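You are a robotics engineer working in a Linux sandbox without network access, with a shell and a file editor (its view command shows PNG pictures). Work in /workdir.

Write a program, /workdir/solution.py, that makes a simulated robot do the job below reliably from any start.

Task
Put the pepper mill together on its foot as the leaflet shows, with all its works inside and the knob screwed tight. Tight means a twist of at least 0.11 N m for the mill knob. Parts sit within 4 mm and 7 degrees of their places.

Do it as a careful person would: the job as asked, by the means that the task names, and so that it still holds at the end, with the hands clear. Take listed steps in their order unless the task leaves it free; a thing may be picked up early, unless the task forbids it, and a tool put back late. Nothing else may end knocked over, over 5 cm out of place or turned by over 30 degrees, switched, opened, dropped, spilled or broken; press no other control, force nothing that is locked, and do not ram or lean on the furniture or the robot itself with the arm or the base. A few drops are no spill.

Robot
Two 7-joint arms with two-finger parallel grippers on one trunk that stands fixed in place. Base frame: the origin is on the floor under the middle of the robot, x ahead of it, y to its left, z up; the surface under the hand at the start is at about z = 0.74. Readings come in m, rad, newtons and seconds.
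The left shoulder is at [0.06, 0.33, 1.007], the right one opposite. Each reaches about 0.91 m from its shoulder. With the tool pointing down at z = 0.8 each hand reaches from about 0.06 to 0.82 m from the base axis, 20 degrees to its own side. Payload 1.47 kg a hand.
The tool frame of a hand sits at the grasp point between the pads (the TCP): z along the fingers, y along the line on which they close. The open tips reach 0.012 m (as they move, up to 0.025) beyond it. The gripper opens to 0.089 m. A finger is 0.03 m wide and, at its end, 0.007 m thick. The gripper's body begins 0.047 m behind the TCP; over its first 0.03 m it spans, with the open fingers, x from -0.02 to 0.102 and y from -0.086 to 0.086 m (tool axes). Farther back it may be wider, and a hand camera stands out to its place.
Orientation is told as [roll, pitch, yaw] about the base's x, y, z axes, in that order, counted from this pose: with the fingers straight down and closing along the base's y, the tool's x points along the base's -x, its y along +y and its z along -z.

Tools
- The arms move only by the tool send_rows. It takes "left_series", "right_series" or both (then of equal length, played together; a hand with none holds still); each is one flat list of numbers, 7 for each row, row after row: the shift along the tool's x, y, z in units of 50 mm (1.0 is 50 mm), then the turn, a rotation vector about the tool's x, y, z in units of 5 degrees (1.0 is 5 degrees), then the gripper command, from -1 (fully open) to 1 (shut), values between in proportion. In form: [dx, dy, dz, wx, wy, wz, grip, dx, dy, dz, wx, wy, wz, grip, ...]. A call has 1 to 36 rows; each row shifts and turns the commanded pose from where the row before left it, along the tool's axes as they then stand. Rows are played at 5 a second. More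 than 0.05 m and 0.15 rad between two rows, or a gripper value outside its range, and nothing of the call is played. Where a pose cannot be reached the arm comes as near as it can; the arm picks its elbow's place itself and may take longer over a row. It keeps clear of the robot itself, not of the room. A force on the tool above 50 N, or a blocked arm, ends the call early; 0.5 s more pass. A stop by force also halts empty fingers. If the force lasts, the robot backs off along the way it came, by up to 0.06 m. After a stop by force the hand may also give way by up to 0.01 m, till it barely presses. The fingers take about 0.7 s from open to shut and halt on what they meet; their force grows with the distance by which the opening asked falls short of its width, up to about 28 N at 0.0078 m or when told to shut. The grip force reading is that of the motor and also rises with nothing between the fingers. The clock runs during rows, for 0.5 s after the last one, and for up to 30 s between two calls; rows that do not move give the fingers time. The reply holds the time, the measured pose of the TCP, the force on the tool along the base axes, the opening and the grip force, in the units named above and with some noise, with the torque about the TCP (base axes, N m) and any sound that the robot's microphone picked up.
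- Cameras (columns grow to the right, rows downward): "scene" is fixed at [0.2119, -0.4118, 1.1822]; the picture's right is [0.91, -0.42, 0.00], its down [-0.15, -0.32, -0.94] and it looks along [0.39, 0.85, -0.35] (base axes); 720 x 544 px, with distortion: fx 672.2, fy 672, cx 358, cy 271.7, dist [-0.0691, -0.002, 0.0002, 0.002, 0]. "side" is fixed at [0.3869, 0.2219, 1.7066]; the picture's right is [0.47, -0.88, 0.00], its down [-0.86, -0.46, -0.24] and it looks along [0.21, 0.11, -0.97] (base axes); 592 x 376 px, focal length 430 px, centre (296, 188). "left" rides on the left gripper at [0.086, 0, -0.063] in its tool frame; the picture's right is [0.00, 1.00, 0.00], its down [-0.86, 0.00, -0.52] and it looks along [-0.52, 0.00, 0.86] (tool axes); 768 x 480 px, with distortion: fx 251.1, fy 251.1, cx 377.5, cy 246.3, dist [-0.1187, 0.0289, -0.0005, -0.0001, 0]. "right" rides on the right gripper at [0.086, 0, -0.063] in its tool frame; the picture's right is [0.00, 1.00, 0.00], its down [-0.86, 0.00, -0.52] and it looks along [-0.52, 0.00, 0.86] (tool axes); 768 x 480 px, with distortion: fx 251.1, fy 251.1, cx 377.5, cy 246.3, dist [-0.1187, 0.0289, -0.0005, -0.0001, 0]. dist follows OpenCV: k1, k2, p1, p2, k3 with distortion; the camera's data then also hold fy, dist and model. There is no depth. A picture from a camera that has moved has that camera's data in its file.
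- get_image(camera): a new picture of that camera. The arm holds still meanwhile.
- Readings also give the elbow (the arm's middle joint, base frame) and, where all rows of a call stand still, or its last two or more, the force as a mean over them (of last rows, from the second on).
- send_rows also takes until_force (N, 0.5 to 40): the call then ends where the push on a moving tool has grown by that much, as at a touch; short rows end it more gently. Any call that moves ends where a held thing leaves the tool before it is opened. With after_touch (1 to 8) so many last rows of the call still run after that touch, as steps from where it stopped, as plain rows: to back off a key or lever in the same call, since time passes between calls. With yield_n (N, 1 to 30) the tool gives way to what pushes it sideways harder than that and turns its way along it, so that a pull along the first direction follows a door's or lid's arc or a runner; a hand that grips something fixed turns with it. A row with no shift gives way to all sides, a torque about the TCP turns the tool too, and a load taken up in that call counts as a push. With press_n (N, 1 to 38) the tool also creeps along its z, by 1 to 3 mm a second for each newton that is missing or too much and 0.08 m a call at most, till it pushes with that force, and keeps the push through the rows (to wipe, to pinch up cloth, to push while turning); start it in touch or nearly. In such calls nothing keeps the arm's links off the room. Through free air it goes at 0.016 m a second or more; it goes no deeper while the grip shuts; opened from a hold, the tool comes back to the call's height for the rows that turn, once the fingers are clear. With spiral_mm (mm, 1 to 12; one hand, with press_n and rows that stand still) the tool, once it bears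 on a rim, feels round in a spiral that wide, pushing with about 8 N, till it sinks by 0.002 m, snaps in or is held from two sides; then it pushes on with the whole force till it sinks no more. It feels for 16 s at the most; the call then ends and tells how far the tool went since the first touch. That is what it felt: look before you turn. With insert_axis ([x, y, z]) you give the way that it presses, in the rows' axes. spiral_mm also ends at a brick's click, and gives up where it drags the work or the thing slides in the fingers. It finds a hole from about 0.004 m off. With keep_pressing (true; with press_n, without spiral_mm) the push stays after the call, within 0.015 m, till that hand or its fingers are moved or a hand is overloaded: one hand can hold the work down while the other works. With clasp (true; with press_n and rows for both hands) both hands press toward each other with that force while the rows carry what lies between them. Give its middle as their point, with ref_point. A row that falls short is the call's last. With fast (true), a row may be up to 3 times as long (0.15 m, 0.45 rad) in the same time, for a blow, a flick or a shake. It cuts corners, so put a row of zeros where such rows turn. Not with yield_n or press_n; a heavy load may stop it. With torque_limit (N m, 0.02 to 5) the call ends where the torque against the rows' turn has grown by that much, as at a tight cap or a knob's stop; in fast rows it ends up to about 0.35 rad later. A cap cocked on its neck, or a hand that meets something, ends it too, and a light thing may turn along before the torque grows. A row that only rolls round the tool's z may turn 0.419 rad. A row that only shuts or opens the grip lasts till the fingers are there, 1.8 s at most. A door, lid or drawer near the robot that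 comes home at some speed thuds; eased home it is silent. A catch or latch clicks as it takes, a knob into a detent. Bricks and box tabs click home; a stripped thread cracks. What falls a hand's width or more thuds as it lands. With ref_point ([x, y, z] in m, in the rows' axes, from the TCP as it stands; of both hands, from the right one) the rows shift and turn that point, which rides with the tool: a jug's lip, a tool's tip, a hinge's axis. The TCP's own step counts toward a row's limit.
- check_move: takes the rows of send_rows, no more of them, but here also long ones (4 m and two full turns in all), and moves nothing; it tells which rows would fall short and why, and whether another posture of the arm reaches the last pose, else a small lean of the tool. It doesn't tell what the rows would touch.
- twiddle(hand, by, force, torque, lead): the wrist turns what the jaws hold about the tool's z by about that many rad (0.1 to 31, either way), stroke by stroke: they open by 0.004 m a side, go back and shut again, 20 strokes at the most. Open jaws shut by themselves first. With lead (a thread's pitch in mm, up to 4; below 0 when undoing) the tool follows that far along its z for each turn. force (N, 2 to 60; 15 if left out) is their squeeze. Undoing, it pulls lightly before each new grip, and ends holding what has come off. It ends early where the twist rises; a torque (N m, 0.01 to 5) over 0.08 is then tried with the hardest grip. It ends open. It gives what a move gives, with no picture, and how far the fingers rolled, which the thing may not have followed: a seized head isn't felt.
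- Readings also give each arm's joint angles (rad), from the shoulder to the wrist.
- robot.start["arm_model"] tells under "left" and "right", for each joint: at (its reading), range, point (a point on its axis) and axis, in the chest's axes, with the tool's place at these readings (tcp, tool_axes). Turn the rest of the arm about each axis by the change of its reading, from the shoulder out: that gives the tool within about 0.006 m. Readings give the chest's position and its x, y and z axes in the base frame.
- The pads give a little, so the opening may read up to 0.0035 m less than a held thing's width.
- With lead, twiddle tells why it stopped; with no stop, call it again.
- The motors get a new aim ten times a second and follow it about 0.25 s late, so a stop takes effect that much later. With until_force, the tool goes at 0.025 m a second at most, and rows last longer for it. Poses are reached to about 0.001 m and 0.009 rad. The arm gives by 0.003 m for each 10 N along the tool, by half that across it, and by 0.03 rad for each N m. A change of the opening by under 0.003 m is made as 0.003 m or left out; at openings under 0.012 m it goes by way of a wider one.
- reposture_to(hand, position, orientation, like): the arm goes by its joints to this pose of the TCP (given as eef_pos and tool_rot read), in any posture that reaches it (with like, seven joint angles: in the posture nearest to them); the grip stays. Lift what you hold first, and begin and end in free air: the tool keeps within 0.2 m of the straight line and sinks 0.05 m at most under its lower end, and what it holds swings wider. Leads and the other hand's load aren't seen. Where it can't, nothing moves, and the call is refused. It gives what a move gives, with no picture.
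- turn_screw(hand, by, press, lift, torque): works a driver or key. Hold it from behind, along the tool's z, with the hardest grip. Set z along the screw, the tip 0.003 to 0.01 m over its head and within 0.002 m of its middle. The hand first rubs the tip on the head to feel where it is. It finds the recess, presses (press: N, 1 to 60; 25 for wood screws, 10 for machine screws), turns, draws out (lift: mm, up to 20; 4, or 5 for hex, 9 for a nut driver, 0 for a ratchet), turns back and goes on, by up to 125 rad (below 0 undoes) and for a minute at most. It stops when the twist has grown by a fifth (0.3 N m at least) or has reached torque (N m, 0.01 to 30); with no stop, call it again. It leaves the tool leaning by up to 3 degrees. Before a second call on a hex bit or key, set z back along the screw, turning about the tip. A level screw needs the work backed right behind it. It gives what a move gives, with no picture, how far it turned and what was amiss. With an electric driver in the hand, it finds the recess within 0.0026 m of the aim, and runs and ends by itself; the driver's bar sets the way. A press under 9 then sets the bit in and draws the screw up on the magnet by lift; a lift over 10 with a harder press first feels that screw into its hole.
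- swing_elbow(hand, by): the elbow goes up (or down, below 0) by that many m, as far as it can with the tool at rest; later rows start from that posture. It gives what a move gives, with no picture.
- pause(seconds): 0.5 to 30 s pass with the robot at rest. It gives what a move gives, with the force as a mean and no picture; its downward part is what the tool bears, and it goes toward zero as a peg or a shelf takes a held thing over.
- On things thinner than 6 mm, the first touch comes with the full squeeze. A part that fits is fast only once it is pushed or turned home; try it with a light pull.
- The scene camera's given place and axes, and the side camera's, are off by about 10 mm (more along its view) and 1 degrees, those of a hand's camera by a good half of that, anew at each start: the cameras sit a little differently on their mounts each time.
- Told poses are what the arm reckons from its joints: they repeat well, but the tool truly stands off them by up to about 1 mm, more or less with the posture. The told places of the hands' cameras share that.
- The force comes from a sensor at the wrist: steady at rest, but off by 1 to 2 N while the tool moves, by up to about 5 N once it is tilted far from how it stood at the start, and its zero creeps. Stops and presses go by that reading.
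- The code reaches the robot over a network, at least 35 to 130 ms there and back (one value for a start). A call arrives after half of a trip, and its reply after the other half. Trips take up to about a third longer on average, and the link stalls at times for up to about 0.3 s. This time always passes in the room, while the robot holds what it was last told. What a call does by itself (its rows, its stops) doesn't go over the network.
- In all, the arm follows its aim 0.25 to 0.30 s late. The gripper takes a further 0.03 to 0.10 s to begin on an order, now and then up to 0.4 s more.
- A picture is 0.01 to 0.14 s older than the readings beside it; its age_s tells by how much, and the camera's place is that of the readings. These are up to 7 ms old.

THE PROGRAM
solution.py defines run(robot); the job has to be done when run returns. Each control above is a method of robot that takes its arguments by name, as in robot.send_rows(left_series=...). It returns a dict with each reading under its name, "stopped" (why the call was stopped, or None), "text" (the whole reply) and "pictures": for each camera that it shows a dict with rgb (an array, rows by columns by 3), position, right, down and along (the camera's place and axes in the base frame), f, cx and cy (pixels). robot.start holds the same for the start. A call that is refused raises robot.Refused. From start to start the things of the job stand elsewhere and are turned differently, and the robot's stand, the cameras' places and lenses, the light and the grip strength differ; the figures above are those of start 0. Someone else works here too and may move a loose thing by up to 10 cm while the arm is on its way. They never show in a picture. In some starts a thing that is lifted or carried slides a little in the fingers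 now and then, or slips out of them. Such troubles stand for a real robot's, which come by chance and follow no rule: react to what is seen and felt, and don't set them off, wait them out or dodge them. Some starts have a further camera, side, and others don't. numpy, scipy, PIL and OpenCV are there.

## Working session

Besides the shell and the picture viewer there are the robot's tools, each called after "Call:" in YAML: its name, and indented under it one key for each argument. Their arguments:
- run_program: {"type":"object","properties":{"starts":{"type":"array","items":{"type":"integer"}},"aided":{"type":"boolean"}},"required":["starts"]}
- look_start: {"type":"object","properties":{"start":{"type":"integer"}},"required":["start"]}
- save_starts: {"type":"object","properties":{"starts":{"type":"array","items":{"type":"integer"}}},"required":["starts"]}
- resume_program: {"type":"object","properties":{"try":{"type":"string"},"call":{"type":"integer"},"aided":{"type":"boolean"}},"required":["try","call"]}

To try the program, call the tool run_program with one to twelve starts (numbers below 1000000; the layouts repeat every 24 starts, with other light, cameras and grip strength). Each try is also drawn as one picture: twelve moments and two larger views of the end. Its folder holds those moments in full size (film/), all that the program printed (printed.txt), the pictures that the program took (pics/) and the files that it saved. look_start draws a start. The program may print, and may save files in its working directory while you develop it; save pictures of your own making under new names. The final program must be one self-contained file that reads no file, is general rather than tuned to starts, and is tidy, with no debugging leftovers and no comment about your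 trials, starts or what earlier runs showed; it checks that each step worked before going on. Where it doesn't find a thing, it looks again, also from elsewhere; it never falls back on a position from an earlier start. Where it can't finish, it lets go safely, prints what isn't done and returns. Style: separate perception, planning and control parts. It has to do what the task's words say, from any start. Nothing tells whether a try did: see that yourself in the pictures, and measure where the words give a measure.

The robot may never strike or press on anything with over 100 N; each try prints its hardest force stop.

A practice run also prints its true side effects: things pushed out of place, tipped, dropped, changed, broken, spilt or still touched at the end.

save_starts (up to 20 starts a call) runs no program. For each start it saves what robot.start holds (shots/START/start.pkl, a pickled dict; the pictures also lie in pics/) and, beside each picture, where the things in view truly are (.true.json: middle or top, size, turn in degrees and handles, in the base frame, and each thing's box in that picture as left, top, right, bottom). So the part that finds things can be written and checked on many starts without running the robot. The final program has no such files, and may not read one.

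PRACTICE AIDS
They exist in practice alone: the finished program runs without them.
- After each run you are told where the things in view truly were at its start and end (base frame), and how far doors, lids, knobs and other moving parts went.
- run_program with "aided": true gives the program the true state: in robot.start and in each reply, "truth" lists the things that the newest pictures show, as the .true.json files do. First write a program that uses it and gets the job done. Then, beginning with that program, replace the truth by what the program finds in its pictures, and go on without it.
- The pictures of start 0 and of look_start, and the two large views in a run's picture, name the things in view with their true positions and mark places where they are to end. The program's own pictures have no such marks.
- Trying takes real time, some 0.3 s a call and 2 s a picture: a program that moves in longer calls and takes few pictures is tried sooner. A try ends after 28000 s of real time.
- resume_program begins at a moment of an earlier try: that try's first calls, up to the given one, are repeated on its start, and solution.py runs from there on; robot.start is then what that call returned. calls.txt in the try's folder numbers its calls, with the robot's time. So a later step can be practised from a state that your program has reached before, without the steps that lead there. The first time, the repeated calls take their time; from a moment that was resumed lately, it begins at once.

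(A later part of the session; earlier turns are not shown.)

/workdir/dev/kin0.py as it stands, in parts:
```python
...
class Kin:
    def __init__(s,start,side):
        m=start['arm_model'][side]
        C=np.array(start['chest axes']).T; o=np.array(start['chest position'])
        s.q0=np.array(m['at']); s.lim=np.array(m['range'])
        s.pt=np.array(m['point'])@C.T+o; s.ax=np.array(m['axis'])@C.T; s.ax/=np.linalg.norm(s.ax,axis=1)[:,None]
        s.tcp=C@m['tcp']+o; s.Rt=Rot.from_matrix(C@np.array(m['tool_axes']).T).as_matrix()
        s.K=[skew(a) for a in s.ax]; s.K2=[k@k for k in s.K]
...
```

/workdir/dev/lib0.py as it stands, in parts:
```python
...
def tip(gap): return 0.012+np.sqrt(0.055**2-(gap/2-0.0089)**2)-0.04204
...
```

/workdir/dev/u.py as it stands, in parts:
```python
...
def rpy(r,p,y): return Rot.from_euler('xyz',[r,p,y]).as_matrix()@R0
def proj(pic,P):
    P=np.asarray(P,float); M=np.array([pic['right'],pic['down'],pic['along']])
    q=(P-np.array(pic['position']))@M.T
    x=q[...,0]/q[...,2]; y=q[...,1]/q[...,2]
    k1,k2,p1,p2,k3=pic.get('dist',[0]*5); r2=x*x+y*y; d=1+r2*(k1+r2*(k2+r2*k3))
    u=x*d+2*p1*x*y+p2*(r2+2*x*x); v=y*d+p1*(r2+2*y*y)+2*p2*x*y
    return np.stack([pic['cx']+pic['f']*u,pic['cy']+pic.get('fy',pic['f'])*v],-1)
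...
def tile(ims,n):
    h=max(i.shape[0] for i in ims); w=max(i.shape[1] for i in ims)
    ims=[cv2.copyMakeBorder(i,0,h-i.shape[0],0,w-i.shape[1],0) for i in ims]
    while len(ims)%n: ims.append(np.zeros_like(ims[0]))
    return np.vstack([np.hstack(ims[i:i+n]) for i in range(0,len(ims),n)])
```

```bash
cd /workdir; cat $(ls -d runs/* | tail -1)/out.txt | sed 's/left_//g' | cut -c1-300
```

```text
0 0 [ 0.1 -0.4  0. ] [-0.4  0.4  0.1] z 0.9052 False [0.5, -0.1, 0.2] ([0.541, 0.301, 0.827], 161.0, 0) ([0.541, 0.302, 0.911], -27.0, 0)
0.6 0 [-0.5 -0.1  0.5] [ 0.6  0.3 -0.4] z 0.9052 False [0.1, -0.2, 0.3] ([0.541, 0.301, 0.828], 161.0, 0) ([0.542, 0.302, 0.911], -23.0, 1)
1.2 0 [ 0.3 -0.3  0.4] [-0.1 -0.3  0.2] z 0.9056 False [0.4, 0.1, 0.2] ([0.541, 0.301, 0.827], 161.0, 0) ([0.541, 0.301, 0.911], -23.0, 1)
-2.4 0 [-0.  -0.1 -0.7] [-0.1 -0.2  0.4] z 0.9137 True [0.5, 0.1, 0.4] ([0.541, 0.301, 0.827], 161.0, 0) ([0.54, 0.304, 0.919], -23.0, 1)
-3 0 [-0.5 -0.3 -0.3] [0.2 0.4 0.5] z 0.9136 True [0.5, 0.0, 0.5] ([0.541, 0.301, 0.827], 161.0, 0) ([0.54, 0.305, 0.919], -23.0, 2)
-0.9 1 [-0.4 -0.  -0.1] [ 0.1  0.5 -0.4] z 0.9047 False [0.3, -0.3, 0.3] ([0.541, 0.302, 0.828], 161.0, 0) ([0.541, 0.303, 0.911], -23.0, 2)
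-0.9 -1 [-0.  -0.5 -0.4] [0.6 0.1 0.7] z 0.9053 False [0.6, -0.1, 0.0] ([0.54, 0.301, 0.828], 161.0, 0) ([0.54, 0.302, 0.911], -23.0, 1)
-0.9 2 [-0.4  0.6  0. ] [-0.1 -0.3 -0.1] z 0.9135 True [0.3, 0.0, 0.4] ([0.541, 0.301, 0.827], 161.0, 0) ([0.543, 0.303, 0.919], -23.0, 1)
-0.9 -2 [ 0.4 -0.4  0. ] [-0.2  0.5  0. ] z 0.9041 False [0.5, -0.1, 0.1] ([0.539, 0.301, 0.828], 161.0, 1) ([0.538, 0.301, 0.91], -23.0, 2)
-0.9 3 [ 0.  -0.4  0.5] [-0.7  0.2  0.5] z 0.9137 True [0.3, -0.3, 0.4] ([0.541, 0.301, 0.827], 161.0, 0) ([0.543, 0.305, 0.919], -23.0, 1)
-0.9 -3 [ 0.6  0.7 -0.1] [-0.5 -0.   0. ] z 0.9134 True [-0.1, -0.3, 0.6] ([0.541, 0.301, 0.827], 161.0, 0) ([0.538, 0.301, 0.919], -22.0, 2)
```

```bash
cd /workdir
cat > /tmp/a.py <<'E'
import sys; sys.path.insert(0,'dev')
from u import *
L=[l for l in pickle.load(open('runs/011_start2/log.pkl','rb')) if l['tag']=='survey']
pics=[L[1]['pic'],L[4]['pic']]+[pickle.load(open(f'shots/{s}/start.pkl','rb'))['pictures']['right'] for s in (11,)]
ims=[]
for p in pics:
    X,Y=np.meshgrid(np.arange(.5,.75,.005),np.arange(0,.6,.005)); uv=proj(p,np.stack([X,Y,X*0+.74],-1)).astype(np.float32)
    lg=np.log(cv2.GaussianBlur(p['rgb'].astype(np.float32),(0,0),1.0)+4)
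    ch=lg-lg.mean(2,keepdims=True)
    t=np.nanmedian(cv2.remap(ch,uv[...,0],uv[...,1],cv2.INTER_LINEAR,borderValue=(np.nan,)*3).reshape(-1,3),0); print(t)
    d=np.linalg.norm(ch-t,axis=2)
    ims+=[np.clip(p['rgb'][:,:,::-1]*1.3,0,255).astype(np.uint8),cv2.applyColorMap(np.clip(d/0.15*255,0,255).astype(np.uint8),cv2.COLORMAP_JET)]
cv2.imwrite('dev/m1.png',tile(ims,2))
E
python3 /tmp/a.py
```

```text
[ 0.01112749  0.06053141 -0.07211383]
[ 0.01053425  0.05905781 -0.07007043]
[ 0.00704971  0.06455411 -0.07259221]
```

View /workdir/dev/m1.png

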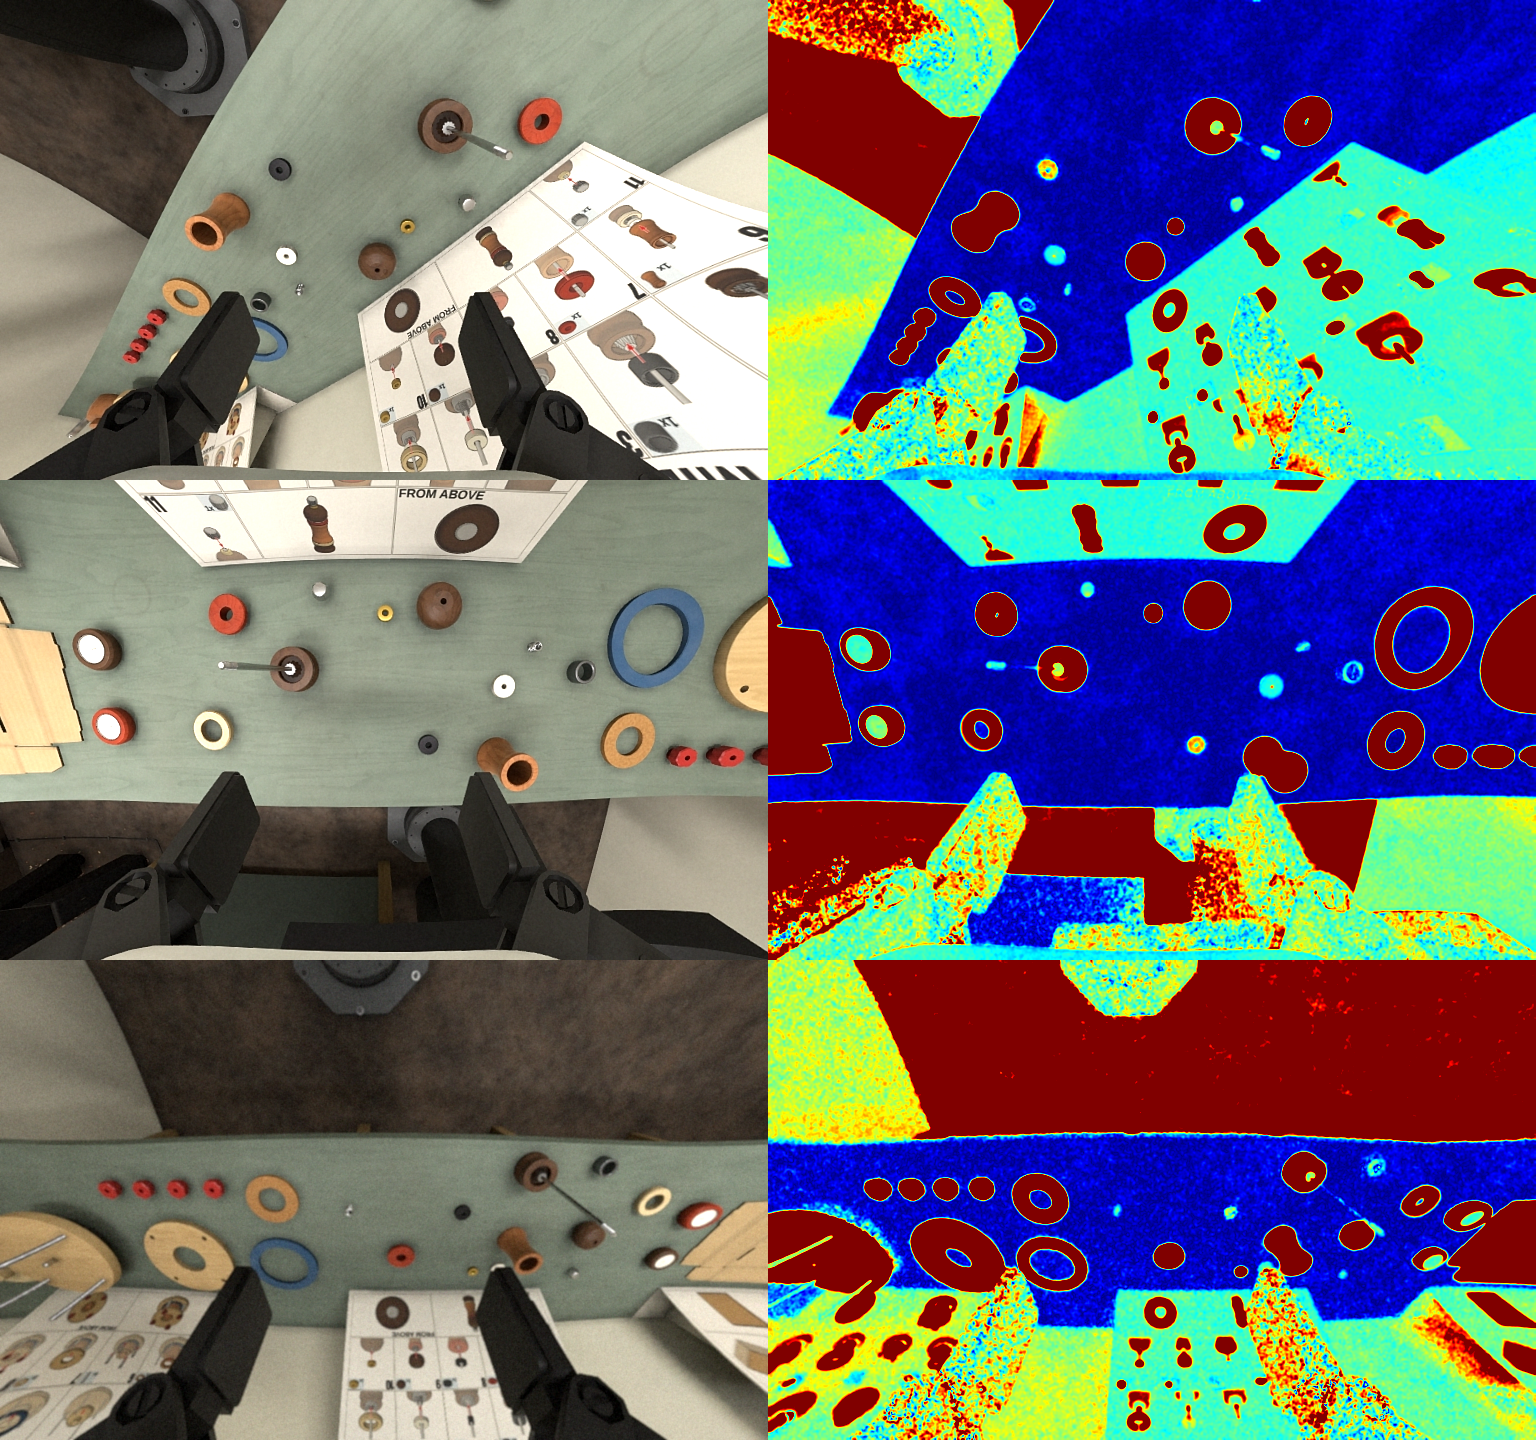

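```bash
mkdir -p /workdir/dev/src; cd /workdir/dev; cat > core0.py <<'E'
import numpy as np, cv2
from functools import cached_property
from scipy.spatial.transform import Rotation
from scipy.optimize import least_squares
MM=1e-3
UP=np.array([0.,0.,1.])
def unit(v): return v/np.linalg.norm(v,axis=-1,keepdims=True)
def turn(v): return Rotation.from_rotvec(v).as_matrix()

class Lathe:
    """A turned shape: closed (radius, height) profiles, each listed counter-clockwise."""
    def __init__(self, *profiles):
        self.profiles=[np.asarray(p,float) for p in profiles]
        self.start=np.vstack(self.profiles)
        self.end=np.vstack([np.roll(p,-1,0) for p in self.profiles])
        self.before=np.vstack([np.roll(p,1,0) for p in self.profiles])
        self.normal=unit((self.end-self.start)[:,::-1]*[1,-1])
        self.normal_before=unit((self.start-self.before)[:,::-1]*[1,-1])
        self.radius,self.height=self.start.max(0)

    def contour(self, eye, spacing):
        """Points and tangents of the outlines and creases that face an eye, in the shape's frame."""
        far,bearing=np.hypot(*eye[:2]),np.arctan2(eye[1],eye[0])
        points,tangents=[np.zeros((0,3))],[np.zeros((0,3))]
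        for a,b,n,m in zip(self.start,self.end,self.normal,self.normal_before):
            if a[0]>0:
                count=int(np.clip(2*np.pi*a[0]/spacing,16,96))
                phi=(np.arange(count)+0.5)*2*np.pi/count
                sight=np.stack([far*np.cos(phi)-a[0],np.full(count,eye[2]-a[1])],1)
                front,front_before=sight@n>0,sight@m>0
                phi=phi[(front!=front_before)|(front&(n@m<0.5))]+bearing
                c,s=np.cos(phi),np.sin(phi)
                points.append(np.stack([a[0]*c,a[0]*s,np.full(len(c),a[1])],1))
                tangents.append(np.stack([-s,c,0*c],1))
            reach=n@a-n[1]*eye[2]
            if a[0]+b[0]>0 and abs(reach)<abs(n[0])*far:
                count=max(1,round(np.linalg.norm(b-a)/spacing))
                along=a+(b-a)*((np.arange(count)+0.5)/count)[:,None]
                for phi in bearing+np.array([-1,1])*np.arccos(reach/(n[0]*far)):
                    lift=np.array([[np.cos(phi),np.sin(phi),0],[0,0,1]])
                    points.append(along@lift)
                    tangents.append(np.tile(unit(b-a)@lift,(count,1)))
        return np.vstack(points),np.vstack(tangents)

    def hits(self, points, ways, skip=0.0):
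        """How far rays go before they meet the shape (inf for a miss), and the segment they meet."""
        (nr,nz),level=self.normal.T,(self.normal*self.start).sum(1)
        p,w=points[:,:,None],ways[:,:,None]
        rest,fall=level-nz*p[:,2],-nz*w[:,2]
        a=nr**2*(w[:,0]**2+w[:,1]**2)-fall**2
        b=nr**2*(p[:,0]*w[:,0]+p[:,1]*w[:,1])-rest*fall
        c=nr**2*(p[:,0]**2+p[:,1]**2)-rest**2
        span=self.end-self.start
        best=np.full(a.shape,np.inf)
        with np.errstate(all='ignore'):
            root=np.where(nr==0,0,np.sqrt(b*b-a*c))
            for t in ((-b-root)/a,(-b+root)/a):
                r=np.hypot(p[:,0]+t*w[:,0],p[:,1]+t*w[:,1])-self.start[:,0]
                z=p[:,2]+t*w[:,2]-self.start[:,1]
                share=(r*span[:,0]+z*span[:,1])/(span**2).sum(1)
                met=(t>skip)&(share>=0)&(share<=1)&(np.abs(r*nr+z*nz)<1e-6)
                best=np.where(met&(t<best),t,best)
        return best.min(1),best.argmin(1)

class Body:
    """A turned shape somewhere in the room."""
    def __init__(self, shape, origin, axes=np.eye(3)):
        self.shape,self.origin,self.axes=shape,np.array(origin,float),axes
    @property
    def middle(self): return self.origin+self.axes[:,2]*self.shape.height/2
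    def moved(self, twist):
        spin=turn(twist[3:])
        return Body(self.shape,self.middle+twist[:3]+spin@(self.origin-self.middle),spin@self.axes)
    def hides(self, points, eye):
        sight=eye-points
        distance,_=self.shape.hits((points-self.origin)@self.axes,unit(sight)@self.axes,skip=1.5*MM)
        return distance<np.linalg.norm(sight,axis=1)

def sample(image, pixels):
    pixels=np.asarray(pixels,np.float32)
    flat=pixels.reshape(-1,2); pad=-len(flat)%512
    grid=np.vstack([flat,np.zeros((pad+512,2),np.float32)]).reshape(-1,512,2)
    out=cv2.remap(image,grid,None,cv2.INTER_LINEAR)
    return out.reshape(-1,*image.shape[2:])[:len(flat)].reshape(pixels.shape[:-1]+image.shape[2:])

class View:
    def __init__(self, picture, mount=np.zeros(6)):
        self.rgb=picture['rgb']
        self.told_eye=np.array(picture['position'],float)
        self.told_axes=Rotation.from_matrix(np.array([picture['right'],picture['down'],picture['along']]).T).as_matrix()
        self.lens=np.array([[picture['f'],0,picture['cx']],[0,picture.get('fy',picture['f']),picture['cy']],[0,0,1]])
        self.distortion=np.array(picture.get('dist',np.zeros(5)),float)
        self.set_mount(mount)
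    def set_mount(self, mount):
        self.eye=self.told_eye+self.told_axes@mount[:3]
        self.axes=self.told_axes@turn(mount[3:])
    def project(self, points):
        local=(points-self.eye)@self.axes
        depth=np.maximum(local[...,2],1e-4)
        x,y=np.clip(local[...,0]/depth,-9,9),np.clip(local[...,1]/depth,-9,9)
        k1,k2,p1,p2,k3=self.distortion
        r2=x*x+y*y
        gain=1+r2*(k1+r2*(k2+r2*k3))
        bent=np.stack([x*gain+2*p1*x*y+p2*(r2+2*x*x),y*gain+p1*(r2+2*y*y)+2*p2*x*y],-1)
        return bent*self.lens.diagonal()[:2]+self.lens[:2,2]
    def rays(self, pixels):
        flat=cv2.undistortPointsIter(np.reshape(pixels,(-1,1,2)).astype(float),self.lens,self.distortion,None,None,(cv2.TERM_CRITERIA_COUNT,20,0))[:,0]
        return unit(np.c_[flat,np.ones(len(flat))]@self.axes.T)
    @cached_property
    def tone(self): return np.log(cv2.GaussianBlur(self.rgb.astype(np.float32),(0,0),0.7)+16)
    @cached_property
    def gradients(self):
        gx,gy=(cv2.Sobel(self.tone,cv2.CV_32F,*order,scale=1/8) for order in ((1,0),(0,1)))
        return np.dstack([(gx*gx).mean(2),(gx*gy).mean(2),(gy*gy).mean(2)])
    @cached_property
    def clear(self):
        m=np.zeros(self.rgb.shape[:2],np.float32); m[4:-4,4:-4]=1; return m
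    def edge(self, pixels, normals):
        """Strength of the edges at pixels that run across the given normals."""
        xx,xy,yy=np.moveaxis(sample(self.gradients,pixels),-1,0)
        nx,ny=np.moveaxis(normals,-1,0)
        return np.sqrt(np.maximum((nx*nx-ny*ny)*(xx-yy)+4*nx*ny*xy,0))

def outline(view, body, others=()):
    spacing=2*np.linalg.norm(body.middle-view.eye)/view.lens[0,0]
    points,tangents=body.shape.contour((view.eye-body.origin)@body.axes,spacing)
    points,tangents=points@body.axes.T+body.origin,tangents@body.axes.T
    seen=sample(view.clear,view.project(points))>0.5
    for other in (body,*others):
        seen[seen]=~other.hides(points[seen],view.eye)
    points,tangents=points[seen],tangents[seen]
    pixels=view.project(points)
    normals=unit((view.project(points+1e-4*tangents)-pixels)[:,::-1]*[1,-1])
    return points,pixels,normals

def shifts(view, body, points, moves):
    flow=moves[:,None,:3]+np.cross(moves[:,None,3:],points-body.middle)
    return (view.project(points+1e-4*flow)-view.project(points))/1e-4

def nearest_edges(view,pixels,normals,width):
    steps=np.arange(-3,3.01,0.25)
    strength=view.edge(pixels[:,None]+normals[:,None]*steps[:,None],normals[:,None])
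    strength=cv2.GaussianBlur(strength,(5,1),1.2) if len(pixels) else strength
    inner=strength[:,1:-1]
    peak=(inner>strength[:,:-2])&(inner>=strength[:,2:])
    best=(inner*peak*np.exp(-0.5*(steps[1:-1]/width)**2)).argmax(1)+1
    rows=np.arange(len(pixels))
    low,top,high=(strength[rows,best+k] for k in (-1,0,1))
    offset=steps[best]+0.25*np.clip((low-high)/np.minimum(2*(low-2*top+high),-1e-9),-0.5,0.5)
    return offset,peak[rows,best-1]*top**2/(top**2+0.025**2)

def align(views, body, moves, reach, others=()):
    """Slides a body along the given twists, by up to reach of each, until its outline lies on the pictures' edges."""
    moves=np.asarray(moves,float)*np.reshape(reach,(-1,1))
    seen=[(v,*outline(v,body,others)) for v in views]
    seen=[(v,pixels,normals,shifts(v,body,points,moves)) for v,points,pixels,normals in seen if len(points)>5]
    if not seen: return body,0.0,0
    travel=np.max([np.linalg.norm(s,axis=2).mean(1) for *_,s in seen],0)
    grid=np.stack(np.meshgrid(*[np.linspace(-1,1,2*int(np.ceil(min(t,20)))+1) for t in travel]),-1).reshape(-1,len(moves))
    score=0
    for v,pixels,normals,s in seen:
        e=v.edge(pixels+np.tensordot(grid,s,1),normals)
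        score=score+(e/(e+0.05)).sum(1)
    total=grid[np.argmax(score)]
    body=body.moved(total@moves)
    for width in (1.5,1.0,0.8,0.8):
        rows,gaps,weights=[],[],[]
        for v,*_ in seen:
            points,pixels,normals=outline(v,body,others)
            offset,weight=nearest_edges(v,pixels,normals,width)
            rows.append((shifts(v,body,points,moves)*normals).sum(2).T); gaps.append(offset); weights.append(weight)
        rows,gaps,weights=np.vstack(rows),np.hstack(gaps),np.hstack(weights)
        step=np.zeros(len(moves))
        for _ in range(4):
            trust=weights*np.exp(-0.5*((gaps-rows@step)/width)**2)
            step=np.linalg.solve((rows.T*trust)@rows+np.eye(len(moves)),(rows.T*trust)@gaps-total)
        total=total+step
        body=body.moved(step@moves)
    return body,float(trust.mean()) if len(trust) else 0.0,len(trust)
E
cat > prof.py <<'E'
from core0 import *
def ring(ri,ro,h): return [(ri,0),(ro,0),(ro,h),(ri,h)]
PROF={
'mill foot':[(0,0),(26,0),(29,5),(28.5,9),(25,17),(27.5,24),(27.5,30),(17,30),(17,20),(11,20),(6,34),(3,34),(3,175),(0,175)],
'ring burr':ring(12,16,18),'mill spring':ring(4.5,7,16),'shaft guide':ring(3.7,15.5,9),'maple band':ring(17,28.3,12),
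'mill barrel':[(17,0),(26.5,0),(27.5,5),(23,20),(21,38),(22.5,56),(25,64),(25,70),(17,70)],
'mill collar':[(9,0),(16,0),(16,6),(25.3,6),(25.3,16),(9,16)],'drive disc':ring(4,14,8),
'mill head':[(15,0),(22,0),(26.5,7),(28.3,17),(26,27),(20,34),(12,38),(4,38),(4,9),(15,9)],
'brass spacer':ring(3.7,10,8),'mill knob':[(0,0),(8,0),(8,3),(11,4),(11,15),(8,19.5),(0,19.5)]}
def shapes(P=None): return {n:Lathe(np.array(p)*MM) for n,p in (P or PROF).items()}
E
cat > cal0.py <<'E'
import sys,pickle,json,glob; sys.path.insert(0,'/workdir/dev')
from prof import *
np.set_printoptions(precision=2,suppress=True,linewidth=160)
def truth(s):
    T={}
    for f in glob.glob(f'/workdir/shots/{s}/pics/*.true.json'):
        for t in json.load(open(f))['things']:
            if t['name'] in PROF: T[t['name']]=np.array(t['centre'][:2]+[0.74])
    return T
def calibrate(views,T,S,names=None,rounds=3,intr=False):
    mount=np.zeros(6); pos={n:T[n].copy() for n in T}; N=list(T)
    for rnd in range(rounds):
        obs=[]
        for i,v in enumerate(views):
            v.set_mount(mount)
            for k,n in enumerate(N):
                if names and n not in names[i]: continue
                b=Body(S[n],pos[n]); d=b.middle-v.eye; uv=v.project(b.middle)
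                if not(60<uv[0]<700 and 30<uv[1]<400) or np.linalg.norm(d)>0.45 or n=='mill foot':continue
                a=unit(np.cross(d,v.axes[:,1])); c=unit(np.cross(d,a))
                b2,sup,cnt=align([v],b,[np.r_[a,0,0,0],np.r_[c,0,0,0]],[0.012 if rnd==0 else 0.003]*2)
                if sup>0.45: obs.append((i,k,v.project(b2.middle),sup))
        def res(x):
            for v in views: v.set_mount(x[:6])
            r=[views[i].project(np.r_[x[7+2*k:9+2*k],x[6]+S[N[k]].height/2])-uv for i,k,uv,s in obs]
            return np.r_[np.ravel(r),(x[6]-0.74)/0.002,(x[7:]-np.ravel([T[n][:2] for n in N]))/0.02]
        x0=np.r_[mount,0.74,np.ravel([pos[n][:2] for n in N])]
        o=least_squares(res,x0,loss='soft_l1',f_scale=0.4,x_scale=1e-3)
        x=o.x; mount=x[:6]; pos={n:np.r_[x[7+2*k:9+2*k],x[6]] for k,n in enumerate(N)}
        r=res(x)[:2*len(obs)].reshape(-1,2)
        print('obs',len(obs),'mount mm',mount[:3]*1e3,'deg',np.degrees(mount[3:]),'z0 %.1f'%(x[6]*1e3),'med px %.2f'%np.median(np.linalg.norm(r,axis=1)))
    print('pos err',*[(pos[n]-T[n])[:2]*1e3 for n in N if n!='mill foot'])
    for i in range(len(views)):
        m=[j for j,o_ in enumerate(obs) if o_[0]==i]
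        if m and intr: print(' view',i,len(m),'mean',np.median(r[m],0),'spread',np.median(np.abs(r[m]-np.median(r[m],0)),0))
    return mount,pos
if __name__=='__main__':
    L=[l for l in pickle.load(open('/workdir/runs/011_start2/log.pkl','rb')) if l['tag']=='survey']
    views=[View(l['pic']) for l in L]
    calibrate(views,truth(2),shapes(),intr=True)
    L=pickle.load(open('/workdir/runs/004_start1/log.pkl','rb'))+[l for l in pickle.load(open('/workdir/runs/005_start1/log.pkl','rb')) if l['arm']=='left']
    m,pos=calibrate([View(l['pic']) for l in L],truth(1),shapes()); pickle.dump((m,pos),open('/workdir/dev/cal1.pkl','wb'))
E
time python3 cal0.py
```

```text
obs 55 mount mm [9.54 5.01 5.68] deg [-0.34 -0.1   0.  ] z0 740.3 med px 0.20
obs 52 mount mm [9.48 4.83 5.82] deg [-0.37 -0.07  0.01] z0 740.1 med px 0.20
obs 52 mount mm [9.49 4.8  5.82] deg [-0.37 -0.07  0.01] z0 740.1 med px 0.20
pos err [-0.   -0.57] [ 0.43 -0.39] [0.11 0.64] [0.5  0.39] [0.59 0.01] [0.65 0.17] [0.42 0.23] [0.73 0.63] [0.04 0.4 ] [-0.86  0.84]
 view 0 3 mean [-0.24 -0.11] spread [0.02 0.03]
 view 1 8 mean [-0.02 -0.24] spread [0.17 0.13]
 view 2 6 mean [-0.06  0.15] spread [0.09 0.11]
 view 3 7 mean [0.03 0.05] spread [0.08 0.06]
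 view 4 9 mean [0.02 0.04] spread [0.07 0.12]
 view 5 4 mean [-0.08 -0.11] spread [0.1  0.03]
 view 6 3 mean [0.03 0.15] spread [0.04 0.1 ]
 view 7 6 mean [ 0.04 -0.  ] spread [0.13 0.1 ]
 view 8 6 mean [0.19 0.05] spread [0.07 0.17]
obs 100 mount mm [-2.94  3.42 -1.25] deg [0.13 0.08 0.13] z0 740.1 med px 0.55
obs 101 mount mm [-2.82  3.69 -1.3 ] deg [0.16 0.03 0.13] z0 740.1 med px 0.51
obs 102 mount mm [-2.84  3.69 -1.31] deg [0.16 0.03 0.13] z0 740.1 med px 0.50
pos err [0.25 1.45] [-0.55  1.27] [-1.09  0.52] [-0.52  0.74] [-1.53  0.9 ] [-0.4   1.05] [-1.16  0.62] [-0.63  0.99] [-1.1   0.44] [-1.74  2.  ]
real	0m7.893s
user	0m8.575s
sys	0m0.534s
```

```bash
cd /workdir; ls; ls dev runs; wc -l dev/*.py
```

```text
dev
pics
runs
shots
solution.py
start0
dev:
cal0.py
cal1.pkl
core0.py
kin0.py
lib0.py
m1.png
prof.py
src
u.py

runs:
003_start1
004_start1
005_start1
006_start1
007_start1
008_start1
009_start1
010_start1
011_start2
012_start2
   42 dev/cal0.py
  179 dev/core0.py
   31 dev/kin0.py
   54 dev/lib0.py
   10 dev/prof.py
   32 dev/u.py
  348 total
```

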